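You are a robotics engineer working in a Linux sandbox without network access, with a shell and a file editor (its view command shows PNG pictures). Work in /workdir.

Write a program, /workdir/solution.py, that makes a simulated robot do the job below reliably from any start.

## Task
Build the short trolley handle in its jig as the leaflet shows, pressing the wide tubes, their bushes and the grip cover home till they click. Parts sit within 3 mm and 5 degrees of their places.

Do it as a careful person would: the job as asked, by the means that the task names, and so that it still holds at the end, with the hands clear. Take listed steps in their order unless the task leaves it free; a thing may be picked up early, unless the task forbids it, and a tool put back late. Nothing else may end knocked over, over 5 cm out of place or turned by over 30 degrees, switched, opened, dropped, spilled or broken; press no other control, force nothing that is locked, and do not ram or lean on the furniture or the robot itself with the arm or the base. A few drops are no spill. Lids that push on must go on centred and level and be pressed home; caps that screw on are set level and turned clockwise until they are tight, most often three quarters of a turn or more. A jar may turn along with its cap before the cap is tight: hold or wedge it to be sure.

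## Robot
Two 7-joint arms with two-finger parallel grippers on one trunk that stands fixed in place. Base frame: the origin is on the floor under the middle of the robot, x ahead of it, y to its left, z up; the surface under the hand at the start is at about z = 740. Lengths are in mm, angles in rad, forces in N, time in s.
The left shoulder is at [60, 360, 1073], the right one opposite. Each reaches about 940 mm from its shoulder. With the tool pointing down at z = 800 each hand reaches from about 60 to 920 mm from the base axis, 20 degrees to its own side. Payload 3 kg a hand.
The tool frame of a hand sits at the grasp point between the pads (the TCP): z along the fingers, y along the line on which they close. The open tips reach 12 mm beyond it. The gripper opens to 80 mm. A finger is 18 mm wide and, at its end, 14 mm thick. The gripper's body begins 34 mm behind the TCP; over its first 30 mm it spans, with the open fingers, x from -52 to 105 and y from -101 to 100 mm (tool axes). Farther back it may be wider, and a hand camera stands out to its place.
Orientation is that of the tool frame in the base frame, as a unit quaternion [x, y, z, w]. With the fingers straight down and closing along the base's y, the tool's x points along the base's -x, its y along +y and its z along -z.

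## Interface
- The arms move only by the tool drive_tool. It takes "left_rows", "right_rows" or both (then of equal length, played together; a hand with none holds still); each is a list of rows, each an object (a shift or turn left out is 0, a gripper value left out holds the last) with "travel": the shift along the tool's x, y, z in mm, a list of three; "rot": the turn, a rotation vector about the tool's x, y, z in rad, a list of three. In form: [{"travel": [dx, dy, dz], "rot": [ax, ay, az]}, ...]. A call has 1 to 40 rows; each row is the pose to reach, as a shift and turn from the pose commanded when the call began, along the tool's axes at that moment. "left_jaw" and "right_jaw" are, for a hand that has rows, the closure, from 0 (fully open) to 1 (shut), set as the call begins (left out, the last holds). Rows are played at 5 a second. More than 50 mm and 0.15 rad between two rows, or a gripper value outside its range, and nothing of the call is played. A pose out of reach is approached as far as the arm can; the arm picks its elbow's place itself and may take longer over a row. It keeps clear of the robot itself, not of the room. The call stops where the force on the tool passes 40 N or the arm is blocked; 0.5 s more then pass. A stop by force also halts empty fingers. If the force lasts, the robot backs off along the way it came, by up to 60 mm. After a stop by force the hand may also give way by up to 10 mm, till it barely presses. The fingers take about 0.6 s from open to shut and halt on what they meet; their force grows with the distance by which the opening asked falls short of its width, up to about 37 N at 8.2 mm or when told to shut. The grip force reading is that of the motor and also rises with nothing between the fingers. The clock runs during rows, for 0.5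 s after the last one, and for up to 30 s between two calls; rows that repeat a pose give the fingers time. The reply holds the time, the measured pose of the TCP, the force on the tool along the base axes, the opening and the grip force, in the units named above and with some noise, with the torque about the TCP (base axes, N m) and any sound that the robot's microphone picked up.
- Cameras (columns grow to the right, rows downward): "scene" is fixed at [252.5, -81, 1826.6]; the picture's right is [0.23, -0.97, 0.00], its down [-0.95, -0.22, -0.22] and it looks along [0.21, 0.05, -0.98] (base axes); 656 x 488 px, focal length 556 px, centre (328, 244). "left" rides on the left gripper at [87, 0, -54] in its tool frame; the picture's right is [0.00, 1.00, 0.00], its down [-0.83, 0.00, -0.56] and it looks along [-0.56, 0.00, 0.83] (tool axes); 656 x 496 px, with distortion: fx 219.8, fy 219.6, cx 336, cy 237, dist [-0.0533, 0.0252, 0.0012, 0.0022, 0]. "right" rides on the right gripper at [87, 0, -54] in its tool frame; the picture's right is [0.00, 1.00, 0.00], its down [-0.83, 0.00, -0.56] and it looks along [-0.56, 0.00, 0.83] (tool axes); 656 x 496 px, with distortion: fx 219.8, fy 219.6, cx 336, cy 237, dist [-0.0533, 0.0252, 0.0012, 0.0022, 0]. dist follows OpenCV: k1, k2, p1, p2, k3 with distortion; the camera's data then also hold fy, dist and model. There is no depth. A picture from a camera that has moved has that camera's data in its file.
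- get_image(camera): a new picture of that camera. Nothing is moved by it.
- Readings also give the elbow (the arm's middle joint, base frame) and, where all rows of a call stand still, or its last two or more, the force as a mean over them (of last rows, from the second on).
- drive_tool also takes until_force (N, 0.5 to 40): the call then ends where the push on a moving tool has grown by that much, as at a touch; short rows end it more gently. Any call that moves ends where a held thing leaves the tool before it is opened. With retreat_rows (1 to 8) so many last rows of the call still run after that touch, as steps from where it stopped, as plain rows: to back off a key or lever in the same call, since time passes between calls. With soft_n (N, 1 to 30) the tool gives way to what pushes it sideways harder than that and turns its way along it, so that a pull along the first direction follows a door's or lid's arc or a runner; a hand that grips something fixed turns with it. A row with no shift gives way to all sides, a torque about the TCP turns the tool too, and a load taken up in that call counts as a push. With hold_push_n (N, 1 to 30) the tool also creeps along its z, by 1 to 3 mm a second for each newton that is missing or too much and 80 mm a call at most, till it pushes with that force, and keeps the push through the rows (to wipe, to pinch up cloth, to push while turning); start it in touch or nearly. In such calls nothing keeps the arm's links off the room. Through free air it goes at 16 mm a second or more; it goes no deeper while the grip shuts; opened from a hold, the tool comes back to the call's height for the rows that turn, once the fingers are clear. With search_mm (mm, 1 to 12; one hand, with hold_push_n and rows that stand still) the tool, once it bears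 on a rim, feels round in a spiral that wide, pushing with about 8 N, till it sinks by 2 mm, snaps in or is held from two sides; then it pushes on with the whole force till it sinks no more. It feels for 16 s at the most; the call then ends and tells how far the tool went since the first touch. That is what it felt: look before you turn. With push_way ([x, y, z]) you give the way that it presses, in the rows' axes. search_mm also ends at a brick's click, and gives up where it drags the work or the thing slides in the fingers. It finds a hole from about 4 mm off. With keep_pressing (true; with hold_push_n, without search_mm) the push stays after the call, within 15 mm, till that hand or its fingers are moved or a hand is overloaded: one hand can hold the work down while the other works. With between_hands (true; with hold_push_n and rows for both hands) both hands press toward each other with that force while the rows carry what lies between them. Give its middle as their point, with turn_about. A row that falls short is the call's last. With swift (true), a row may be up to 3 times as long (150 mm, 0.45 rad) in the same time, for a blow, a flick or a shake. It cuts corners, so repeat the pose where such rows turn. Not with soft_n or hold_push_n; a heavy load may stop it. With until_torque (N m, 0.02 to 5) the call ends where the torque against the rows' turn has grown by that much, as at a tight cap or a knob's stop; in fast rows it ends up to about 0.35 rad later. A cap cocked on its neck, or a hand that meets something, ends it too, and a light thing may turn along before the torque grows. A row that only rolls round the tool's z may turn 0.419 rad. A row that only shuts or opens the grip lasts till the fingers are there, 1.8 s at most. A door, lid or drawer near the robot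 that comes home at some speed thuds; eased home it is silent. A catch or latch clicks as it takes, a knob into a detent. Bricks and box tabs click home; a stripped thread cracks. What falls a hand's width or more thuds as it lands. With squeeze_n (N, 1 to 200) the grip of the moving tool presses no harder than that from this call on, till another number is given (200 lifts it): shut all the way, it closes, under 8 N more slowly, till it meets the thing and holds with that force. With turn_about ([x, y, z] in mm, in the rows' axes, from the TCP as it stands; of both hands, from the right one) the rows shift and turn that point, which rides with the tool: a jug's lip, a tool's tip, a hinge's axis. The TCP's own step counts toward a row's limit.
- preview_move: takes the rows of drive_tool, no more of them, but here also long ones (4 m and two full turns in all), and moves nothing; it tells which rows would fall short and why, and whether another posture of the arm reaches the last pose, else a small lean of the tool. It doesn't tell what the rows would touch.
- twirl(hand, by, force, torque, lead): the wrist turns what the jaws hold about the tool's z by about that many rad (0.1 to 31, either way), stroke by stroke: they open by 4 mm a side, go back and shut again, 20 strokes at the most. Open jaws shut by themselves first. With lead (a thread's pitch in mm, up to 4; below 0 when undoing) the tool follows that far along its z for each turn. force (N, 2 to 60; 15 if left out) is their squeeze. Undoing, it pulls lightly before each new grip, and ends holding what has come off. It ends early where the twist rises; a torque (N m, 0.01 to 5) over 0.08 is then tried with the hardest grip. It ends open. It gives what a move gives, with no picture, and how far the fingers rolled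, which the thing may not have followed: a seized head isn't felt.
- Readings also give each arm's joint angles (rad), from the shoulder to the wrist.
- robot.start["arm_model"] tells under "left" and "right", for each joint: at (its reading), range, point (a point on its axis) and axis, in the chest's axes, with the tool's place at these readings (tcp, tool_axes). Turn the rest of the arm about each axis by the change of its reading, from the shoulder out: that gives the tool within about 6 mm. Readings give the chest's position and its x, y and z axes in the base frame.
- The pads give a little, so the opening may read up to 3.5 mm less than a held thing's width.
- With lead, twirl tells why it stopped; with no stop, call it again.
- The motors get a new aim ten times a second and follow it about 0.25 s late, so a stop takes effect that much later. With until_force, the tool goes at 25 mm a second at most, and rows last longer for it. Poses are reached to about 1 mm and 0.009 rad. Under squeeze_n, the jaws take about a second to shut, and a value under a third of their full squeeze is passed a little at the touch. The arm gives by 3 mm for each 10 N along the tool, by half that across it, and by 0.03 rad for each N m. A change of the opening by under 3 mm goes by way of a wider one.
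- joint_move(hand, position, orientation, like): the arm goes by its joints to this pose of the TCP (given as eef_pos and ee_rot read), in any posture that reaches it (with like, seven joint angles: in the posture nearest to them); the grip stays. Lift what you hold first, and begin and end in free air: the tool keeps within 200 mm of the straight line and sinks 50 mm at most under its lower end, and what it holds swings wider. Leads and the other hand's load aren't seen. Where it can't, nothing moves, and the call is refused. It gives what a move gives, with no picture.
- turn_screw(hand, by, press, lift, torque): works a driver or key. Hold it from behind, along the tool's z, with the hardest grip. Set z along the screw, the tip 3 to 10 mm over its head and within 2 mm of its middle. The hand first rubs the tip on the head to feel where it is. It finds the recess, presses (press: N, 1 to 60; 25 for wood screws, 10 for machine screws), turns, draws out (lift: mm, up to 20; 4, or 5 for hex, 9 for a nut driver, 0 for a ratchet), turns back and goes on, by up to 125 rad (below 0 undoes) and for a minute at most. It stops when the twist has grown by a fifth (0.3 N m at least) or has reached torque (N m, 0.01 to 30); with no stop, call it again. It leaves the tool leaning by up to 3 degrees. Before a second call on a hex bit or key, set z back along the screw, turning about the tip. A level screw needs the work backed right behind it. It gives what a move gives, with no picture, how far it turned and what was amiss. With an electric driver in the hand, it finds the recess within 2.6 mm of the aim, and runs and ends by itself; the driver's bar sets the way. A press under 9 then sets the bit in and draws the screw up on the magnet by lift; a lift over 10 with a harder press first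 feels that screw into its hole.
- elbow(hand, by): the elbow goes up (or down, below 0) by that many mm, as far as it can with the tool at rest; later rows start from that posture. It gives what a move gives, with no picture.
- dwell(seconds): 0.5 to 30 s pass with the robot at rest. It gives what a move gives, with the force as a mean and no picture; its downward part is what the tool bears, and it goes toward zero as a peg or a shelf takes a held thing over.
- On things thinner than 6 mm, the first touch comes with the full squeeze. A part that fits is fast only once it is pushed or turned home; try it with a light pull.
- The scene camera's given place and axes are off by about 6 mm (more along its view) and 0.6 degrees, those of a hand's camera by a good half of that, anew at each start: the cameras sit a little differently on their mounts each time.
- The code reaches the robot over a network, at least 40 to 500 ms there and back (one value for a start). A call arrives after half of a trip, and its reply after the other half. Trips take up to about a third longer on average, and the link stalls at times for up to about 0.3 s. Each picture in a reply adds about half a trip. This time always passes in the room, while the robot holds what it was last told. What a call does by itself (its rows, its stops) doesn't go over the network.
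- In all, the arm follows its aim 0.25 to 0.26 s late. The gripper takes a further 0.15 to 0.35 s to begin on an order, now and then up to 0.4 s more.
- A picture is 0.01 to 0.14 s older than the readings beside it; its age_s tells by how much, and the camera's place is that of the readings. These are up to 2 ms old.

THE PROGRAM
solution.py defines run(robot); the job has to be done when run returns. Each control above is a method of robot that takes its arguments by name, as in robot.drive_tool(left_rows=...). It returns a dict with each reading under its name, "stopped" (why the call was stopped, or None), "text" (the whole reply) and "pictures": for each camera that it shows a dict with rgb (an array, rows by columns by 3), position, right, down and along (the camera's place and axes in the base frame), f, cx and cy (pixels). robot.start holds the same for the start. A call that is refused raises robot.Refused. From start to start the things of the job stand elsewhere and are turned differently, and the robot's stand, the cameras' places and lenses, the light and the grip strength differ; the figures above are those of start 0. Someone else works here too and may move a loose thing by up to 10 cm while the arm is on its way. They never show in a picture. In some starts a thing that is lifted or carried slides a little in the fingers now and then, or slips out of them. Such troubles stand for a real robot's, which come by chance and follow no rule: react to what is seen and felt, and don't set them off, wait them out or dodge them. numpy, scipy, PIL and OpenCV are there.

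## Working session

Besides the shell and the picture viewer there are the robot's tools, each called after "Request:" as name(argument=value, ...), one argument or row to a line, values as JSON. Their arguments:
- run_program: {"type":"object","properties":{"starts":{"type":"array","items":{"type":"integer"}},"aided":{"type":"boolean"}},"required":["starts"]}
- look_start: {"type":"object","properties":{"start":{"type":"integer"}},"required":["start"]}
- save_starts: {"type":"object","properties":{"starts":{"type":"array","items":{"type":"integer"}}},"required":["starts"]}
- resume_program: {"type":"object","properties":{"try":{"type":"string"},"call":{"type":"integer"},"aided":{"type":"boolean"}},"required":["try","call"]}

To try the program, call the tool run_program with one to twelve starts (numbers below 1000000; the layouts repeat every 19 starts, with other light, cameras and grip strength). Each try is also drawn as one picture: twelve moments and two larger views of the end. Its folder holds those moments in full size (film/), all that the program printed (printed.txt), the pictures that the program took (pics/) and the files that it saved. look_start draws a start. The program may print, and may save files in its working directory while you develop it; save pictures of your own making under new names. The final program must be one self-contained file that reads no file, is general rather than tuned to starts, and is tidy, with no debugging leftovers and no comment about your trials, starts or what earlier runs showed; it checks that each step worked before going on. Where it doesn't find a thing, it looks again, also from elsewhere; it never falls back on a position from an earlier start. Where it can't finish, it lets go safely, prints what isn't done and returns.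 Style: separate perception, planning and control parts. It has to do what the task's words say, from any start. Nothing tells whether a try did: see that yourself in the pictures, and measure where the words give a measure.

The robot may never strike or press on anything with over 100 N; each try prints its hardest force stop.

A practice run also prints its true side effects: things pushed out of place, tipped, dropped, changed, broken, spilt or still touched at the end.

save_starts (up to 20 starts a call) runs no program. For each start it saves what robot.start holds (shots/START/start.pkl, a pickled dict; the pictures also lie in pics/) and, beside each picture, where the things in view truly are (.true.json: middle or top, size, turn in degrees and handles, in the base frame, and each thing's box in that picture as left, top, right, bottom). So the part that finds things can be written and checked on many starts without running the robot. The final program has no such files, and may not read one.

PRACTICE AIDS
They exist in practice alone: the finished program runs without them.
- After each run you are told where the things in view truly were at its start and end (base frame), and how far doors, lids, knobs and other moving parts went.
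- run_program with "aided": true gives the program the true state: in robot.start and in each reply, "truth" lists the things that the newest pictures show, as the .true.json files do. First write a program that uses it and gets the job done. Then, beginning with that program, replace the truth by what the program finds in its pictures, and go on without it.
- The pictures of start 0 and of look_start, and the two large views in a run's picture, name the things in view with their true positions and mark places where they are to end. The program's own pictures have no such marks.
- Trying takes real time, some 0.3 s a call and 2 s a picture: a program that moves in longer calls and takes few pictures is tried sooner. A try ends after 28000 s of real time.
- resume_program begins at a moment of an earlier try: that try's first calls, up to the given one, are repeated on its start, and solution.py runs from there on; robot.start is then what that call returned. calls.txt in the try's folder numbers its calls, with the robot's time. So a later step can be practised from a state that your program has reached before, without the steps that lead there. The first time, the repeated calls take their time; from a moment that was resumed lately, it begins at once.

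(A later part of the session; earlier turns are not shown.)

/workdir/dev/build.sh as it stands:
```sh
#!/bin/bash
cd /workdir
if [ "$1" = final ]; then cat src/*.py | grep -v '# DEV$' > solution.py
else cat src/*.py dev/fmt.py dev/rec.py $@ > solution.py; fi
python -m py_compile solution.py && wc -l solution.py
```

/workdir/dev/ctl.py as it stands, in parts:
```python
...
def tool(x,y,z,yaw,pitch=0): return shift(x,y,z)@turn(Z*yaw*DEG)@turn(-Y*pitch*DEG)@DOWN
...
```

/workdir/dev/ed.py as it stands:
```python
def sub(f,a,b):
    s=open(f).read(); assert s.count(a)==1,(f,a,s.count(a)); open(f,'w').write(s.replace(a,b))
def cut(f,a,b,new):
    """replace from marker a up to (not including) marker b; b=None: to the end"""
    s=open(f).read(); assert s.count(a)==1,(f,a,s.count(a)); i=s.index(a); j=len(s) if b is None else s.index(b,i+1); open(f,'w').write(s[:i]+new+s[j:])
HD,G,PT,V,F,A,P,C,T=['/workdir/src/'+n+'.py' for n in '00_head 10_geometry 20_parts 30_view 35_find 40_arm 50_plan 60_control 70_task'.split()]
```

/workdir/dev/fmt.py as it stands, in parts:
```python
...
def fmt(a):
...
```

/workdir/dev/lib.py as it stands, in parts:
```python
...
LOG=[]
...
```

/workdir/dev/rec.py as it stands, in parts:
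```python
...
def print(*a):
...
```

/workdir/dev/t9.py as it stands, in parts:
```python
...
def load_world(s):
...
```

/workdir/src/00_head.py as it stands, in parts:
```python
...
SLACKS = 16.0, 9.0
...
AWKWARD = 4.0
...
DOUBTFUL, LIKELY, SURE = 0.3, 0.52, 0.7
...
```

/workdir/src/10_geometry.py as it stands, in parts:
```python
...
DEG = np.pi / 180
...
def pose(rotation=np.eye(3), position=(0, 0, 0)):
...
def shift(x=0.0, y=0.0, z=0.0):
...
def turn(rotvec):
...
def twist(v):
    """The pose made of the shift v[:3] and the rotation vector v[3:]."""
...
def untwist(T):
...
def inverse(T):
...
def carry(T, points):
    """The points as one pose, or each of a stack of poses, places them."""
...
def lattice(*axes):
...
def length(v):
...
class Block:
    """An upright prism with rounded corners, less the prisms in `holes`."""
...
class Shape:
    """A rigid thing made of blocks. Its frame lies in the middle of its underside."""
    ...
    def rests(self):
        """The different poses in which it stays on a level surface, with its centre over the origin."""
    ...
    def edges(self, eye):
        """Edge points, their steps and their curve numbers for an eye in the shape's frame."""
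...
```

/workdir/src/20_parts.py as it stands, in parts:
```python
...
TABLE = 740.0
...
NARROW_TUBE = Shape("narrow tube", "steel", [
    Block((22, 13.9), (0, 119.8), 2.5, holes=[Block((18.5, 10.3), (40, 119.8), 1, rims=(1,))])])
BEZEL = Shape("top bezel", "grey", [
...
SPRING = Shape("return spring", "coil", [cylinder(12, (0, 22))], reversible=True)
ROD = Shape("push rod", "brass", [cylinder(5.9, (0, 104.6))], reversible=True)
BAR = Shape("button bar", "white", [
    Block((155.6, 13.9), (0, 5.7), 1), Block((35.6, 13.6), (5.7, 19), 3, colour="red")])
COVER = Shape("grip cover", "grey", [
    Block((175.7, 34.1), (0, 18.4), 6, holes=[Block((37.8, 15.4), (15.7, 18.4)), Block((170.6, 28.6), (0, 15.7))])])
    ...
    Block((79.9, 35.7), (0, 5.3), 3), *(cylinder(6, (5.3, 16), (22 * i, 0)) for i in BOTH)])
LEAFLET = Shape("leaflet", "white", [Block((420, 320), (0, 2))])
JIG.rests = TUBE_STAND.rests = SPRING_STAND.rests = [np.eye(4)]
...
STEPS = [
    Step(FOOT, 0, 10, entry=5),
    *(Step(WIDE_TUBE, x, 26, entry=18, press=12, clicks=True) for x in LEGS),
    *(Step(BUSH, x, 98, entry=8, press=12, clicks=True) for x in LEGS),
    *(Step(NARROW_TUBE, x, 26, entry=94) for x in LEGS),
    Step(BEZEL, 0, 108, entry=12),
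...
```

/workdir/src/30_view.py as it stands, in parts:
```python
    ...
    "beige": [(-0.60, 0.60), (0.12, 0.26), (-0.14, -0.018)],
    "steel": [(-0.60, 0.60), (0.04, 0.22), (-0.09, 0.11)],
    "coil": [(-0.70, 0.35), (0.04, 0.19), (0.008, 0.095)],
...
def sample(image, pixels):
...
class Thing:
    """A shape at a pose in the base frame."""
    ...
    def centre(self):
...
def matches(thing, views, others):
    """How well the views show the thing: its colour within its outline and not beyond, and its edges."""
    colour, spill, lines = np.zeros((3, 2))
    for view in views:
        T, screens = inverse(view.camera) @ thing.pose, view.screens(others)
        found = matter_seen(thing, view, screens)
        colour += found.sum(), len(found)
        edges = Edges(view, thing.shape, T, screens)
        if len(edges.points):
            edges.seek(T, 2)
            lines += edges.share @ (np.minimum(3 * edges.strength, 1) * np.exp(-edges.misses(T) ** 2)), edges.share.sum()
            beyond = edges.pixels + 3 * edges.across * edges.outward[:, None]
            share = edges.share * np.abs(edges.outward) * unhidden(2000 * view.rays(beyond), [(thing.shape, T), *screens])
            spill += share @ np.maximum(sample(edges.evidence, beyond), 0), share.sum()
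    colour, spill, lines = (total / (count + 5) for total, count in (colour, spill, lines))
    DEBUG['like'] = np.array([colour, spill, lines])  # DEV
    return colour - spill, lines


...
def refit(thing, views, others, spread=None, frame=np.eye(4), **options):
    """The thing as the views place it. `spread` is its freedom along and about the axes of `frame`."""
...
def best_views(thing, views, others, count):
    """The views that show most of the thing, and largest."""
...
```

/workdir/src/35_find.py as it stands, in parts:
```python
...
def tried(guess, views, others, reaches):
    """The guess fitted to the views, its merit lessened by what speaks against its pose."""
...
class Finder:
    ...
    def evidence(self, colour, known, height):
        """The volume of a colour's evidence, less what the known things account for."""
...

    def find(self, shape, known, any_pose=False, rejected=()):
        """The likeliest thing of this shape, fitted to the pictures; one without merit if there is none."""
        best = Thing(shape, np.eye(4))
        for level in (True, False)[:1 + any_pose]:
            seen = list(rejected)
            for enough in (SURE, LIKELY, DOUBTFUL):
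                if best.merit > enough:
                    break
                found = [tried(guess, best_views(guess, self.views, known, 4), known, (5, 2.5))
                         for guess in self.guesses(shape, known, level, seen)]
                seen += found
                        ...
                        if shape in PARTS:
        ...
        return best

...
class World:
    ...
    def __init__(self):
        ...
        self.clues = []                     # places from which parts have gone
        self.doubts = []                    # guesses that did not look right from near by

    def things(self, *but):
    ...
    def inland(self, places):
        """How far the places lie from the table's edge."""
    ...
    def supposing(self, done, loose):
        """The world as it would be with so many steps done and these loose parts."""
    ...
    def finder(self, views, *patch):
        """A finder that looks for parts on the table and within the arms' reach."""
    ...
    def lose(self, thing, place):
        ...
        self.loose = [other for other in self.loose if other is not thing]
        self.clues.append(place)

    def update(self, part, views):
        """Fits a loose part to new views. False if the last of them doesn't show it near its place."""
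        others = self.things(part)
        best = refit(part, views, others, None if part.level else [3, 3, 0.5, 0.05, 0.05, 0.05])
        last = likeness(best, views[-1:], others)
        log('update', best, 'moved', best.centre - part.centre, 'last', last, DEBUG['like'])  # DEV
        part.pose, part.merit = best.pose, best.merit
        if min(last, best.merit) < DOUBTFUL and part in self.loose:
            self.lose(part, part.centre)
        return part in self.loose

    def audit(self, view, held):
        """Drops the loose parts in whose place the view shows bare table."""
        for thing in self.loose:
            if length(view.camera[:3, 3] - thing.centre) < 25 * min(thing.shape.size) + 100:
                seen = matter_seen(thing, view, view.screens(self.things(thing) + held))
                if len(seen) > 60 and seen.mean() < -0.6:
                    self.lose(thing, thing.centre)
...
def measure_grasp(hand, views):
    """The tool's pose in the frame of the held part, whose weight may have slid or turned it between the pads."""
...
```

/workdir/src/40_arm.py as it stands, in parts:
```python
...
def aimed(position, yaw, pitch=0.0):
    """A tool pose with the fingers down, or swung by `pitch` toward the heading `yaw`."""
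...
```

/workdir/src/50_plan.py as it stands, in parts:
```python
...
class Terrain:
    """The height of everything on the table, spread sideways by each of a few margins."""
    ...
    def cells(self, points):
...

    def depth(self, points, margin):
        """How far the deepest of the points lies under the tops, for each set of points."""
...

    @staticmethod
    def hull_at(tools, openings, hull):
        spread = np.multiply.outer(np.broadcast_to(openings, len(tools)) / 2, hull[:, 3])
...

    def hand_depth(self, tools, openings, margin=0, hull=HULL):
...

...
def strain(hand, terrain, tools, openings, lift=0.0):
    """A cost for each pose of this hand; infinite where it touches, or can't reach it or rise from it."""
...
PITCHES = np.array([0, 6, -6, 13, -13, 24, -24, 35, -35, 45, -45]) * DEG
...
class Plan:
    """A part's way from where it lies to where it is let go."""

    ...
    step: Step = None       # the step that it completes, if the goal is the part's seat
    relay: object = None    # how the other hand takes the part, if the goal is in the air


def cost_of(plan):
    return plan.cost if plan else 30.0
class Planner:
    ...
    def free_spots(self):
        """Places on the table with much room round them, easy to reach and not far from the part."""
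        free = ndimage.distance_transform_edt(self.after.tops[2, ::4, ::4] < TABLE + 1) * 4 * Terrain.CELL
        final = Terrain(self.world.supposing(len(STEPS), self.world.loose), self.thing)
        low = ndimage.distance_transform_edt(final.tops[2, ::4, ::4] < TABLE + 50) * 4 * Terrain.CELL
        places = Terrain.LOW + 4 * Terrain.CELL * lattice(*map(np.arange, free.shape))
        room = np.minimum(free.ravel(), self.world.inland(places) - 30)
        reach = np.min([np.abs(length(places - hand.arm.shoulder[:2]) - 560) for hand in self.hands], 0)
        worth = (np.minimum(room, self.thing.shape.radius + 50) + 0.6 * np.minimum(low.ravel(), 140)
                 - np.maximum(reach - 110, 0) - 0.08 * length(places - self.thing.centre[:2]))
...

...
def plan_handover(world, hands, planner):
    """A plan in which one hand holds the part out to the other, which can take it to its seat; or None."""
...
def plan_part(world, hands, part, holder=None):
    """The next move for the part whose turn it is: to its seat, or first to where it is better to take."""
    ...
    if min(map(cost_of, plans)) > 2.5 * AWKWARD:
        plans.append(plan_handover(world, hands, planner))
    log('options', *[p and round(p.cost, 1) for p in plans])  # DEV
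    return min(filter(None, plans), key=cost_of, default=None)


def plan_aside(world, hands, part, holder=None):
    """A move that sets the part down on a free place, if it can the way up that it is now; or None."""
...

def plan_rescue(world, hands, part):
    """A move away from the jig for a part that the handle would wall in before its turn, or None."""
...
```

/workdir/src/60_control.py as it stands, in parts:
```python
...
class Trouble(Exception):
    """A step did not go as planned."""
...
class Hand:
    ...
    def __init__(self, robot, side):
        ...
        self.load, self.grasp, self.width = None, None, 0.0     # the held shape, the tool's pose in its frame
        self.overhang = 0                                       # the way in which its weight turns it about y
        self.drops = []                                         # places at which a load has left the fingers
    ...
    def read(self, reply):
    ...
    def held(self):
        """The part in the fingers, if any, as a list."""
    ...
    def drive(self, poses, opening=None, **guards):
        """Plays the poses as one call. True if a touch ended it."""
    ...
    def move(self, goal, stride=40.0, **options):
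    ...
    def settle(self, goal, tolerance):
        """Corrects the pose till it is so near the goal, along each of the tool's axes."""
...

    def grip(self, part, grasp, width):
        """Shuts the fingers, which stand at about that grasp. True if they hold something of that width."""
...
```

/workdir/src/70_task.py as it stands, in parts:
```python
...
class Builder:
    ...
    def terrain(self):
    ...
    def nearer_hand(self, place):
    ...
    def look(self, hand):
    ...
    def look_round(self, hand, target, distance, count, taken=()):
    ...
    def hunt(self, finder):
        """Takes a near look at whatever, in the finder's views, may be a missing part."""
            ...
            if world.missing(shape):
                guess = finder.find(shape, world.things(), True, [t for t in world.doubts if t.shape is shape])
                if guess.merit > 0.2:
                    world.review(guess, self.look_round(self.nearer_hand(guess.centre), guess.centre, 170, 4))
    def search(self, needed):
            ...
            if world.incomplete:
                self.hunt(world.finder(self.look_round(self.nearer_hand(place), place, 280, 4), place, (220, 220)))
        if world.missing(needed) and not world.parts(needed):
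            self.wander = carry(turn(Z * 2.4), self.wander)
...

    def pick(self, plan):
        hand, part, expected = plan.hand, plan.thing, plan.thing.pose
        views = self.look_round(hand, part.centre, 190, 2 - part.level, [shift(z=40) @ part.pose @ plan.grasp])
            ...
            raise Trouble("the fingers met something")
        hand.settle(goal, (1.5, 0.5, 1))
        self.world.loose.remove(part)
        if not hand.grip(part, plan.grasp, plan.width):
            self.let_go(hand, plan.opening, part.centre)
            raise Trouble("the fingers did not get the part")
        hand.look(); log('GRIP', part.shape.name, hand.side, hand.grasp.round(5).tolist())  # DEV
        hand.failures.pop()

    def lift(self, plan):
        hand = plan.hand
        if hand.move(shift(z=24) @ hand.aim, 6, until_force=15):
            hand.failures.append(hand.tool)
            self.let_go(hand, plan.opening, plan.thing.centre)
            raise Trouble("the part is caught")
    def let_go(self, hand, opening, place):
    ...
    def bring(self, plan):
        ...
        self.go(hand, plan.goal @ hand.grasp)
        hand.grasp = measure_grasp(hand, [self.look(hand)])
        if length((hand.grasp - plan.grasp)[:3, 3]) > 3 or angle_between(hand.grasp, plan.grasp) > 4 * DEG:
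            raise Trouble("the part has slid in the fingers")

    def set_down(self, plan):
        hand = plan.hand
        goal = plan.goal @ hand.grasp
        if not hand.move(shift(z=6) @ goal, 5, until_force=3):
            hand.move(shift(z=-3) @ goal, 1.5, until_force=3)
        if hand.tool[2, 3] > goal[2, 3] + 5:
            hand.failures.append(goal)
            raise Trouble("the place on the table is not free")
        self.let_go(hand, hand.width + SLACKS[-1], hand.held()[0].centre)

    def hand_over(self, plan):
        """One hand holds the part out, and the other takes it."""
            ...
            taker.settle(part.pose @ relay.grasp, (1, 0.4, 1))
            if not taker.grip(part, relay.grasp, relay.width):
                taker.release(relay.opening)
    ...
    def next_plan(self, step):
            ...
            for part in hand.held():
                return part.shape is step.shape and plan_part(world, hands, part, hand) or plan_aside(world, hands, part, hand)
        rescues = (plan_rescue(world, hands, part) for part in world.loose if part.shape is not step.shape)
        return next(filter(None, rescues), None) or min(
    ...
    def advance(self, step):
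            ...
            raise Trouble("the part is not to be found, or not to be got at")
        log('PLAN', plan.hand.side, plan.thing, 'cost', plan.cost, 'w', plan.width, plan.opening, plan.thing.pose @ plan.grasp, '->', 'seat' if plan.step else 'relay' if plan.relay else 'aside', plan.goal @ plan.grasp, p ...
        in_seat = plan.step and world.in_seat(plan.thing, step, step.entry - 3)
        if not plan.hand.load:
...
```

```bash
cd /workdir && cp -r src keep/src_021 && cat > /tmp/e.py <<'E'
exec(open('/workdir/dev/ed.py').read())
sub(PT,'''    Block((22, 13.9), (0, 119.8), 2.5, holes=[Block((18.5, 10.3), (40, 119.8), 1, rims=(1,))])])''',
'''    Block((22, 13.9), (0, 13.6), 2.5, colour="black"),
    Block((22, 13.9), (13.6, 119.8), 2.5, holes=[Block((18.5, 10.3), (40, 119.8), 1, rims=(1,))], rims=(1,))])''')
sub(PT,'[Block((420, 320), (0, 2))])','[Block((420, 320), (0, 2)), Block((424, 24), (0, 14), at=(0, -164), rims=())])')
sub(V,'"steel": [(-0.60, 0.60)','"steel": [(-0.42, 0.60)')
sub(V,'sample(edges.evidence, beyond)','sample(view.evidence(thing.shape.colour), beyond)')

# hints
sub(F,'''    def find(self, shape, known, any_pose=False, rejected=()):
        """The likeliest thing of this shape, fitted to the pictures; one without merit if there is none."""
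        best = Thing(shape, np.eye(4))
''','''    def find(self, shape, known, any_pose=False, rejected=(), hints=()):
        """The likeliest thing of this shape, fitted to the pictures; one without merit if there is none."""
        best = max([Thing(shape, np.eye(4)),
                    *(tried(hint, best_views(hint, self.views, known, 4), known, (4, 2.5, 1.5)) for hint in hints
                      if all(length(hint.centre - other.centre) > 15 for other in rejected))], key=plausibility)
''')
sub(F,'''        self.doubts = []  ''','''        self.hints = []                     # poses in which a part that has gone may well turn up
        self.doubts = []  ''')
sub(F,'''        self.clues.append(place)

''','''        self.clues.append(place)
        self.hints.append(thing)

    def suspect(self, finder, shape):
        """The likeliest guess for a missing part that has not been looked into yet."""
        doubts, hints = ([thing for thing in some if thing.shape is shape] for some in (self.doubts, self.hints))
        return finder.find(shape, self.things(), True, doubts, hints[-6:])

    def recheck(self, views, place):
        """Fits anew the loose parts near a place where something has happened, and drops those that have gone."""
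        for part in [part for part in self.loose if length((part.centre - place)[:2]) < 200]:
            showing = best_views(part, views, self.things(part), 3)
            fit = refit(part, showing, self.things(part), [6, 6, 0, 0, 0, 0.2], reaches=(5, 2.5, 1.5))
            if fit.merit > LIKELY and length(fit.centre - part.centre) > 1.5:
                part.pose = fit.pose
            elif len(showing) == 3 and fit.merit < min(DOUBTFUL, part.merit / 2):
                self.lose(part, part.centre)

''')
sub(T,'''                guess = finder.find(shape, world.things(), True, [t for t in world.doubts if t.shape is shape])
''','''                guess = world.suspect(finder, shape)
''')
sub(T,'''                self.hunt(world.finder(self.look_round(self.nearer_hand(place), place, 280, 4), place, (220, 220)))
''','''                views = self.look_round(self.nearer_hand(place), place, 280, 4)
                world.recheck(views, place)
                self.hunt(world.finder(views, place, (220, 220)))
''')
sub(T,'''        self.world.loose.remove(part)
        if not hand.grip(part, plan.grasp, plan.width):''','''        self.world.loose.remove(part)
        self.world.hints += [part, Thing(part.shape, plan.goal, False)]
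        if not hand.grip(part, plan):''')
sub(T,'taker.grip(part, relay.grasp, relay.width)','taker.grip(part, relay)')
cut(C,'    def grip(','            lever =','''    def grip(self, part, plan):
        """Shuts the fingers, which stand at about the plan's grasp. True if they hold something of its width."""
        miss = untwist(inverse(part.pose @ plan.grasp) @ self.tool) * [1, 0, 1, 0, 1, 0]
        self.drive([self.aim], opening=0)
        if self.opening > 3 if plan.rough else abs(self.opening - plan.width + 0.8) < 2.2:
            self.load, self.grasp, self.width = part.shape, plan.grasp @ twist(miss), self.opening + 0.5
            self.rough = plan.rough
''')
sub(C,'''        self.overhang = 0  ''','''        self.rough = False                                      # whether the grasp is known only roughly
        self.overhang = 0  ''')
sub(P,'''    relay: object = None    # how the other hand takes the part, if the goal is in the air
''','''    relay: object = None    # how the other hand takes the part, if the goal is in the air
    rough: bool = False     # the pads meet corners of the part, which may turn between them
    shove: bool = False     # the shut fingers push the part along instead of holding it
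''')
sub(P,'''        free = ndimage.distance_transform_edt(self.after.tops[2, ::4, ::4] < TABLE + 1) * 4 * Terrain.CELL
        final = Terrain(self.world.supposing(len(STEPS), self.world.loose), self.thing)
        low = ndimage.distance_transform_edt(final.tops[2, ::4, ::4] < TABLE + 50) * 4 * Terrain.CELL
        places = Terrain.LOW + 4 * Terrain.CELL * lattice(*map(np.arange, free.shape))
        room = np.minimum(free.ravel(), self.world.inland(places) - 30)
''','''        final = Terrain(self.world.supposing(len(STEPS), self.world.loose), self.thing)
        places = Terrain.LOW + Terrain.CELL * lattice(*(np.arange(0, count, 4) for count in Terrain.SIZE))
        room = np.minimum(self.after.room(places, 1), self.world.inland(places) - 30)
''')
sub(P,'np.minimum(low.ravel(), 140)','np.minimum(final.room(places, 50), 140)')
sub(P,'''    @staticmethod
    def hull_at''','''    def room(self, places, height):
        """How far the places lie from anything that stands higher than that over the table."""
        low = (self.tops[2] < TABLE + height).astype(np.uint8)
        return cv2.distanceTransform(low, cv2.DIST_L2, 5)[self.cells(places)] * self.CELL

    @staticmethod
    def hull_at''')
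sub(P,'''        plans.append(plan_handover(world, hands, planner))
''','''        plans.append(plan_handover(world, hands, planner))
    if not holder and min(map(cost_of, plans)) > 4 * AWKWARD:
        plans.append(plan_rough(world, hands, part) or plan_shove(world, hands, part))
''')
sub(P,'''def plan_rescue(''','''def plan_rough(world, hands, part):
    """A move to a free place for a part that lies askew, planned for a box round it; or None."""
    lengthwise = part.pose[:3, part.shape.size.argmax()]
    across = turn(Z * np.arctan2(lengthwise[1], lengthwise[0]))[:3, 1]
    frame = pose(np.transpose([lengthwise, across, np.cross(lengthwise, across)]), part.centre)
    low, high = np.quantile(carry(inverse(frame), part.skin(5)), (0, 1), 0)
    size = high - low
    box = Thing(Shape(part.shape.name, part.shape.colour, [Block(size, (0, size[2]))], reversible=True),
                frame @ shift(*(low + high)[:2] / 2, low[2]))
    others = [other for other in world.loose if other is not part]
    plan = plan_aside(world.supposing(len(world.built), [box, *others]), hands, box)
    into = inverse(box.pose) @ part.pose
    return plan and replace(plan, thing=part, grasp=inverse(into) @ plan.grasp, goal=plan.goal @ into,
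                            cost=plan.cost + 2 * AWKWARD, rough=True)


def plan_shove(world, hands, part):
    """A stroke of the shut fingers that pushes the part out to where there is more room; or None."""
    before, after, skin = Terrain(world), Terrain(world, part), part.skin(4)
    balance, strokes = carry(part.pose, part.shape.balance), np.arange(0, 121, 8)
    ways = np.array([turn(Z * heading)[:3, 0] for heading in np.arange(0, 360, 10) * DEG])
    moved = skin + (ways[:, None] * strokes[:, None])[:, :, None]
    buried = np.mean(after.tops[(0, *after.cells(moved))] > moved[..., 2] + 2, -1)
    free = np.logical_and.accumulate((buried < buried[:, :1] + 0.03) & (world.inland(moved).min(-1) > 40), 1)
    room = np.mean(np.minimum(after.room(moved, 50), 140) + 2 * np.minimum(after.room(moved, 1), 30), -1)
    gains, plans = np.where(free, room - room[:, :1] - 0.1 * strokes, 0), []
    for way, gain, stroke in zip(ways, gains.max(1), strokes[gains.argmax(1)]):
        lane = skin[np.abs((skin - balance) @ np.cross(Z, way)) < 8]
        rear = lane[lane @ way < np.min(lane @ way) + 4]
        start = balance + way * (np.min((rear - balance) @ way) - 19)
        heights = np.arange(max(rear[:, 2].min() - 2, TABLE + 2), rear[:, 2].max() - 2, 3) + 12
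        if gain > 5 and len(heights):
            tools = np.array([aimed((*start[:2], z), np.arctan2(way[1], way[0]) + yaw, pitch)
                              for z, yaw, pitch in lattice(heights[:8], np.arange(0, 360, 30) * DEG, (0, -0.3, 0.3))])
            for travelled in np.arange(stroke + 5, 0, -8):
                tools = tools[after.hand_depth(shift(*way * travelled) @ tools, 0) < 0]
            for hand in hands if len(tools) else ():
                costs = strain(hand, before, tools, 0, 130) + (tools[:, 2, 3] - heights[0]) / 10 - gain / 10
                costs += strain(hand, after, shift(*way * (stroke + 5)) @ tools, 0)
                plans.append(Plan(hand, part, inverse(part.pose) @ tools[costs.argmin()], 0, 0,
                                  shift(*way * (stroke + 5)) @ part.pose, 4 * AWKWARD + costs.min(), shove=True))
    return min((plan for plan in plans if np.isfinite(plan.cost)), key=cost_of, default=None)


def plan_rescue(''')
sub(T,'''    def pick(self, plan):
        hand, part''','''    def approach(self, plan):
        """Takes the fingers to the part, with ever nearer looks at it."""
        hand, part''')
sub(T,'''        hand.settle(goal, (1.5, 0.5, 1))
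        self.world.loose.remove(part)''','''        hand.settle(goal, (1.5, 0.5, 1))

    def shove(self, plan):
        hand, stroke = plan.hand, (plan.goal - plan.thing.pose)[:3, 3]
        self.approach(plan)
        self.world.lose(plan.thing, plan.thing.centre + stroke)
        if hand.move(shift(*stroke) @ hand.aim, 4, until_force=6):
            hand.move(shift(*-3 * stroke / length(stroke)) @ hand.aim)

    def pick(self, plan):
        hand, part = plan.hand, plan.thing
        self.approach(plan)
        self.world.loose.remove(part)''')
sub(T,'''        hand.grasp = measure_grasp(hand, [self.look(hand)])
        if length(''','''        if not hand.rough:
            hand.grasp = measure_grasp(hand, [self.look(hand)])
        if length(''')
cut(T,'    def set_down','    def hand_over','''    def set_down(self, plan):
        hand = plan.hand
        goal, doubt = plan.goal @ hand.grasp, 12 if hand.rough else 5
        if not hand.move(shift(z=doubt) @ goal, 5, until_force=3):
            hand.move(shift(z=-doubt) @ goal, 1.5, until_force=3)
        if hand.tool[2, 3] > goal[2, 3] + doubt:
            hand.failures.append(goal)
            raise Trouble("the place on the table is not free")
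        self.let_go(hand, hand.width + SLACKS[-1], hand.held()[0].centre)

''')
sub(T,'''                return part.shape is step.shape and plan_part(world, hands, part, hand) or plan_aside(world, hands, part, hand)
''','''                onward = part.shape is step.shape and not hand.rough and plan_part(world, hands, part, hand)
                return onward or plan_aside(world, hands, part, hand)
''')
sub(T,"'seat' if plan.step else 'relay' if plan.relay else 'aside'","'seat' if plan.step else 'relay' if plan.relay else 'rough' if plan.rough else 'shove' if plan.shove else 'aside'")
sub(T,'''        in_seat = plan.step and''','''        if plan.shove:
            return self.shove(plan)
        in_seat = plan.step and''')
E
python /tmp/e.py && dev/build.sh && cat > dev/t14.py <<'E'
"""offline: parts lying close to the handle"""
__name__='x'; exec(open('/workdir/dev/t9.py').read())
s=int(sys.argv[1]); rng=np.random.default_rng(s)
for done in (2,4,6,7,8,10,12,13,14):
    step=STEPS[done]
    W,hands=load_world(s); hands[0].other,hands[1].other=hands[::-1]
    need=[st.shape for st in STEPS[done+1:]]; loose=[]
    for t in W.loose:
        if t.shape in need: need.remove(t.shape); loose.append(t)
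    W=W.supposing(done,loose); ter=Terrain(W)
    while 1:
        rest=step.shape.rests[rng.integers(len(step.shape.rests))]
        part=Thing(step.shape,shift(*W.jig.centre[:2]+rng.uniform(-1,1,2)*[90,120],TABLE)@turn(Z*rng.uniform(0,6.3))@rest)
        if ter.depth(part.skin(3),0)<.1: break
    W.loose.append(part)
    t=time.time(); LOG.clear(); p=plan_part(W,hands,part)
    print(fmt(part)[:70],(part.centre-W.jig.centre)[:2].round(),LOG[-1],'%.0fs'%(time.time()-t),p and ('seat' if p.step else 'relay' if p.relay else 'rough' if p.rough else 'shove %s %s'%((p.goal-part.pose)[:2,3].round(),fmt(part.pose@p.grasp)) if p.shove else 'table'),flush=True)
E
(timeout 500 python dev/t14.py 2 & timeout 500 python dev/t14.py 11; wait)
```

```text
2260 solution.py
<wide tube [522.5 134.1 780. ] yaw -118.4 m 0.00 []> [-63. -16.] options 0.60 1s seat
<wide tube [571.1 303.  780. ] yaw 25.4 m 0.00 []> [-63. 103.] options 0.50 1s seat
<guide bush [655.9 216.4 757.1] yaw -65.2 up [ 0.97  0.   -0.25] m 0.0 [70. 66.] options None 17.80 36.50 9.20 26s relay
<narrow tube [645.8 122.7 799.9] yaw -8.5 m 0.00 []> [ 60. -28.] options 0.90 1s seat
<guide bush [567.6 192.4 750.9] yaw -80.0 up [-0.  0. -1.] m 0.00 []> [-67.  -8.] options None 37.20 41.90 35.50 4.70 32s relay
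<narrow tube [548.9 281.7 799.9] yaw 168.3 m 0.00 []> [-86.  81.] options 0.90 1s seat
<top bezel [496.  247.9 759.8] yaw -117.8 up [ 0. -1.  0.] m 0.00 []> [-89.  98.] options None 36.40 7.00 20s relay
<grip shell [668.4 200.8 761.9] yaw -93.4 m 0.00 []> [83. 51.] options 5.40 2s seat
<return spring [660.  207.1 751. ] yaw -41.6 m 0.00 []> [74. 57.] options 3.60 1s seat
<top bezel [556.6 177.2 759.8] yaw 88.5 up [ 0. -1.  0.] m 0.00 []> [-78. -23.] options None 34.10 7.80 18s relay
<push rod [515.6  77.3 743. ] yaw 23.7 up [ 0. -1.  0.] m 0.00 []> [-70. -73.] options None None None 2s None
<button bar [503.1 198.2 749.5] yaw -77.7 up [-0.  0. -1.] m 0.00 []> [-82.  48.] options None 8.80 13s relay
<grip shell [557.3  93.1 761.9] yaw -100.8 up [-0.  0. -1.] m 0.00 []> [ -77. -107.] options None 37.00 6.50 20s relay
<return spring [709.2 167.9 751. ] yaw -39.7 m 0.00 []> [ 75. -32.] options 4.40 4.90 16.80 2s seat
<grip cover [499.4 107.7 757. ] yaw -78.8 up [ 0. -1.  0.] m 0.00 []> [-86. -43.] options None 9.10 19s relay
<push rod [573.8  83.  743. ] yaw -146.2 up [ 0. -1.  0.] m 0.00 []> [ -61. -117.] options None 37.20 5.30 9s relay
<button bar [700.3 180.1 749.5] yaw 103.8 up [-0.  0. -1.] m 0.00 []> [ 66. -20.] options None 9.60 6s relay
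<grip cover [566.5 314.  749.2] yaw 76.9 m 0.00 []> [-68. 114.] options 3.80 0s seat
```

```bash
cd /workdir && cat > /tmp/t.py <<'E'
__name__='x'; exec(open('/workdir/dev/t9.py').read())
W,hands=load_world(2); hands[0].other,hands[1].other=hands[::-1]; done=12
need=[st.shape for st in STEPS[done+1:]]
W=W.supposing(done,[t for t in W.loose if t.shape in need]); print(*map(fmt,W.fixtures+W.loose),sep='\n')
for sh,r,x,y,yaw,z in((ROD,0,515.6,77.3,23.7,0),(ROD,0,535,150,0,0),(ROD,0,635,150,0,0),(ROD,0,553,150,0,9.4),(BAR,0,553,150,90,9.4),(COVER,0,523,150,90,0),(SPRING,1,553,150,0,9.4),(SPRING,1,617,220,0,9.4)):
    part=Thing(sh,shift(x,y,TABLE+z)@turn(Z*yaw*DEG)@sh.rests[r]); W.loose.append(part)
    t=time.time(); p=plan_shove(W,hands,part); q=plan_rough(W,hands,part); print(sh.name,x,y,'%.0fs'%(time.time()-t),p and (round(p.cost,1),(p.goal-part.pose)[:2,3].round(),fmt(part.pose@p.grasp)),q and (round(q.cost,1),q.width,fmt(part.pose@q.grasp))); W.loose.pop()
E
python /tmp/t.py 2>&1 | cut -c1-260
```

```text
<jig [585.5 150.3 747.2] yaw -90.1 m 0.00 []>
<leaflet [930.6 150.4 868.5] yaw -79.0 up [0.   0.82 0.57] m 0.00 []>
<tube stand [685.8 -42.4 754.8] yaw -118.3 m 0.00 []>
<spring stand [ 545.2 -201.4  748. ] yaw 90.0 m 0.00 []>
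<button bar [ 454.3 -203.2  749.5] yaw 98.1 m 0.00 []>
<grip cover [747.1 524.2 749.2] yaw 51.3 m 0.00 []>
push rod 515.6 77.3 0s None None
push rod 535 150 0s None None
push rod 635 150 0s None None
push rod 553 150 0s None None
button bar 553 150 1s None None
grip cover 523 150 1s None None
return spring 553 150 1s None None
return spring 617 220 1s None None
```

```bash
cd /workdir && cat > /tmp/t2.py <<'E'
exec(open('/tmp/t.py').read().split('for sh,r')[0].replace("print(*map","0 and print(*map"))
import inspect
src=open('src/50_plan.py').read(); src=src[src.index('def plan_shove'):src.index('def plan_rescue')]
src=src.replace("            for hand in hands if","            print(way,gain.round(),stroke,heights,len(tools))\n            for hand in hands if")
exec(src)
part=Thing(ROD,shift(515.6,77.3,TABLE)@turn(Z*23.7*DEG)@ROD.rests[0]); W.loose.append(part)
print(plan_shove(W,hands,part)); print(Terrain(W).room(part.centre,50),W.inland(part.centre))
E
python /tmp/t2.py 2>&1 | cut -c1-160 | awk 'NR%3==0 || /^[0-9N]/'
```

```text
[-0.5   0.87  0.  ] 55.0 96 [754.] 0
[-0.87  0.5   0.  ] 60.0 56 [754.] 0
[-1.  0.  0.] 61.0 48 [754.] 0
[-0.87 -0.5   0.  ] 64.0 56 [754.] 0
[-0.5  -0.87  0.  ] 79.0 96 [754.] 0
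[-0. -1.  0.] 70.0 120 [754.] 0
None
46.0 113.60000000000002
```

```bash
cd /workdir && cat > /tmp/e.py <<'E'
exec(open('/workdir/dev/ed.py').read())
cut(P,'def plan_shove','def plan_rescue','''def strokes(world, terrain, part):
    """For each heading, the shift along the table that gives the part the most room, and the room gained."""
    ways = np.array([turn(Z * heading)[:3, 0] for heading in np.arange(0, 360, 10) * DEG])
    shifts = ways[:, None] * np.arange(0, 121, 8)[:, None]
    moved = part.skin(4) + shifts[:, :, None]
    buried = np.mean(terrain.tops[(0, *terrain.cells(moved))] > moved[..., 2] + 2, -1)
    free = np.logical_and.accumulate((buried < buried[:, :1] + 0.03) & (world.inland(moved).min(-1) > 50), 1)
    room = np.mean(np.minimum(terrain.room(moved, 50), 140) + 2 * np.minimum(terrain.room(moved, 1), 30), -1)
    gains = np.where(free, room - room[:, :1] - 0.1 * length(shifts), 0)
    return [(some[gain.argmax()], gain.max()) for some, gain in zip(shifts, gains) if gain.max() > 5]


def pushers(part, way):
    """Tool poses with the shut fingers right behind the part, in line with its balance point."""
    skin, balance = part.skin(4), carry(part.pose, part.shape.balance)
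    lane = skin[np.abs((skin - balance) @ np.cross(Z, way)) < 8]
    rear = lane[lane @ way < np.min(lane @ way) + 4]
    x, y, _ = balance + way * (np.min((rear - balance) @ way) - 20)
    heights = np.maximum(np.linspace(rear[:, 2].min() - 2, rear[:, 2].max() - 4, 4), TABLE + 1.5)
    return np.array([aimed((x, y, z + 9 * abs(np.sin(pitch))), np.arctan2(way[1], way[0]) + yaw, pitch) @ shift(z=-12)
                     for z, yaw, pitch in lattice(np.unique(heights), np.arange(0, 360, 30) * DEG, PITCHES[:7])])


def plan_shove(world, hands, part):
    """A stroke of the shut fingers that pushes the part out to where there is more room; or None."""
    before, after, plans = Terrain(world), Terrain(world, part), []
    for stroke, gain in strokes(world, after, part):
        tools = pushers(part, stroke / length(stroke))
        for share in np.linspace(0, 1, 12):
            tools = tools[after.hand_depth(shift(*share * stroke) @ tools, 0) < 0]
        for hand in hands if len(tools) else ():
            costs = strain(hand, before, tools, 0, 130) + strain(hand, after, shift(*stroke) @ tools, 0)
            costs += 5 * AWKWARD + (tools[:, 2, 3] - part.centre[2] - gain) / 10
            plans.append(Plan(hand, part, inverse(part.pose) @ tools[costs.argmin()], 0, 0, shift(*stroke) @ part.pose,
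                              costs.min(), shove=True))
    return min((plan for plan in plans if np.isfinite(plan.cost)), key=cost_of, default=None)


''')
E
python /tmp/e.py; cat >> /tmp/t.py <<'E'
W,hands=load_world(11); hands[0].other,hands[1].other=hands[::-1]; done=6
need=[st.shape for st in STEPS[done+1:]]
W=W.supposing(done,[t for t in W.loose if t.shape in need])
part=Thing(NARROW_TUBE,shift(704,285.6,751.2)@turn(Z*162.7*DEG)@turn(Y*-29.3*DEG)@turn(X*90*DEG)@shift(z=-60),False); W.loose.append(part)
t=time.time(); p=plan_shove(W,hands,part); q=plan_rough(W,hands,part); print('%.0fs'%(time.time()-t),p and (round(p.cost,1),(p.goal-part.pose)[:2,3].round(),fmt(part.pose@p.grasp)),q and (round(q.cost,1),q.width,fmt(part.pose@q.grasp)))
E
python /tmp/t.py 2>&1 | tail -9 | sed 's/np.float64//g'| cut -c1-260
```

```text
push rod 515.6 77.3 1s ((16.3), array([ -21., -118.]), 'T([517.3 111.2 756.1] yaw 20.0 pitch 24.0 roll 0.0)') None
push rod 535 150 0s None None
push rod 635 150 0s None None
push rod 553 150 1s None None
button bar 553 150 1s None None
grip cover 523 150 1s ((21.9), array([   0., -120.]), 'T([518.1 257.8 763.6] yaw -0.0 pitch 24.0 roll 0.0)') None
return spring 553 150 1s None None
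return spring 617 220 1s None None
1s None ((12.7), (23.994140182681804), 'T([716.4 325.5 756. ] yaw -107.3 pitch -0.0 roll 0.0)')
```

```bash
cd /workdir; ls; wc -l src/*; cat dev/build.sh; cat dev/x2.py; free -m; nproc
```

```text
__pycache__
dev
keep
lay.py
pics
runs
shots
solution.py
src
start0
    35 src/00_head.py
   241 src/10_geometry.py
   111 src/20_parts.py
   288 src/30_view.py
   426 src/35_find.py
   109 src/40_arm.py
   505 src/50_plan.py
   145 src/60_control.py
   354 src/70_task.py
  2214 total
#!/bin/bash
cd /workdir
if [ "$1" = final ]; then cat src/*.py | grep -v '# DEV$' > solution.py
else cat src/*.py dev/fmt.py dev/rec.py $@ > solution.py; fi
python -m py_compile solution.py && wc -l solution.py

# ---- experiment: let parts fall on purpose, to practise the recovery ----
CALL_LIMIT = 1300
_bring = Builder.bring
def bring(self, plan):
    hand = plan.hand
    rng = DEBUG.setdefault('rng', np.random.default_rng(int(abs(self.hands[0].given_mount[0, 3] + self.world.jig.pose[0, 3]) * 1e6) % 2**31))
    key = ('dropped', len(self.world.built))
    if key not in DEBUG:
        DEBUG[key] = 1
        if rng.random() < DROP.get(hand.load.name, DROP['']):
            self.park(hand.other)
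            corners = route(hand, self.terrain(), plan.goal @ hand.grasp)
            rows = [row for a, b in zip([hand.aim, *corners], corners) for row in (*hand.arm.line(a, b, 30), b)]
            k = int(rng.integers(1, len(rows))); hand.follow(rows[:k])
            log('PRINT', 'x: DROP', k, len(rows), hand.held()[0].centre.round())
            hand.drops.append(hand.held()[0].centre); hand.release(hand.width + 4); hand.drive([hand.aim] * 3)
            return
    _bring(self, plan)
Builder.bring = bring
DROP = {'': 0.3}
               total        used        free      shared  buff/cache   available
Mem:            3984         363        3520          13         335        3621
Swap:              0           0           0
2
```

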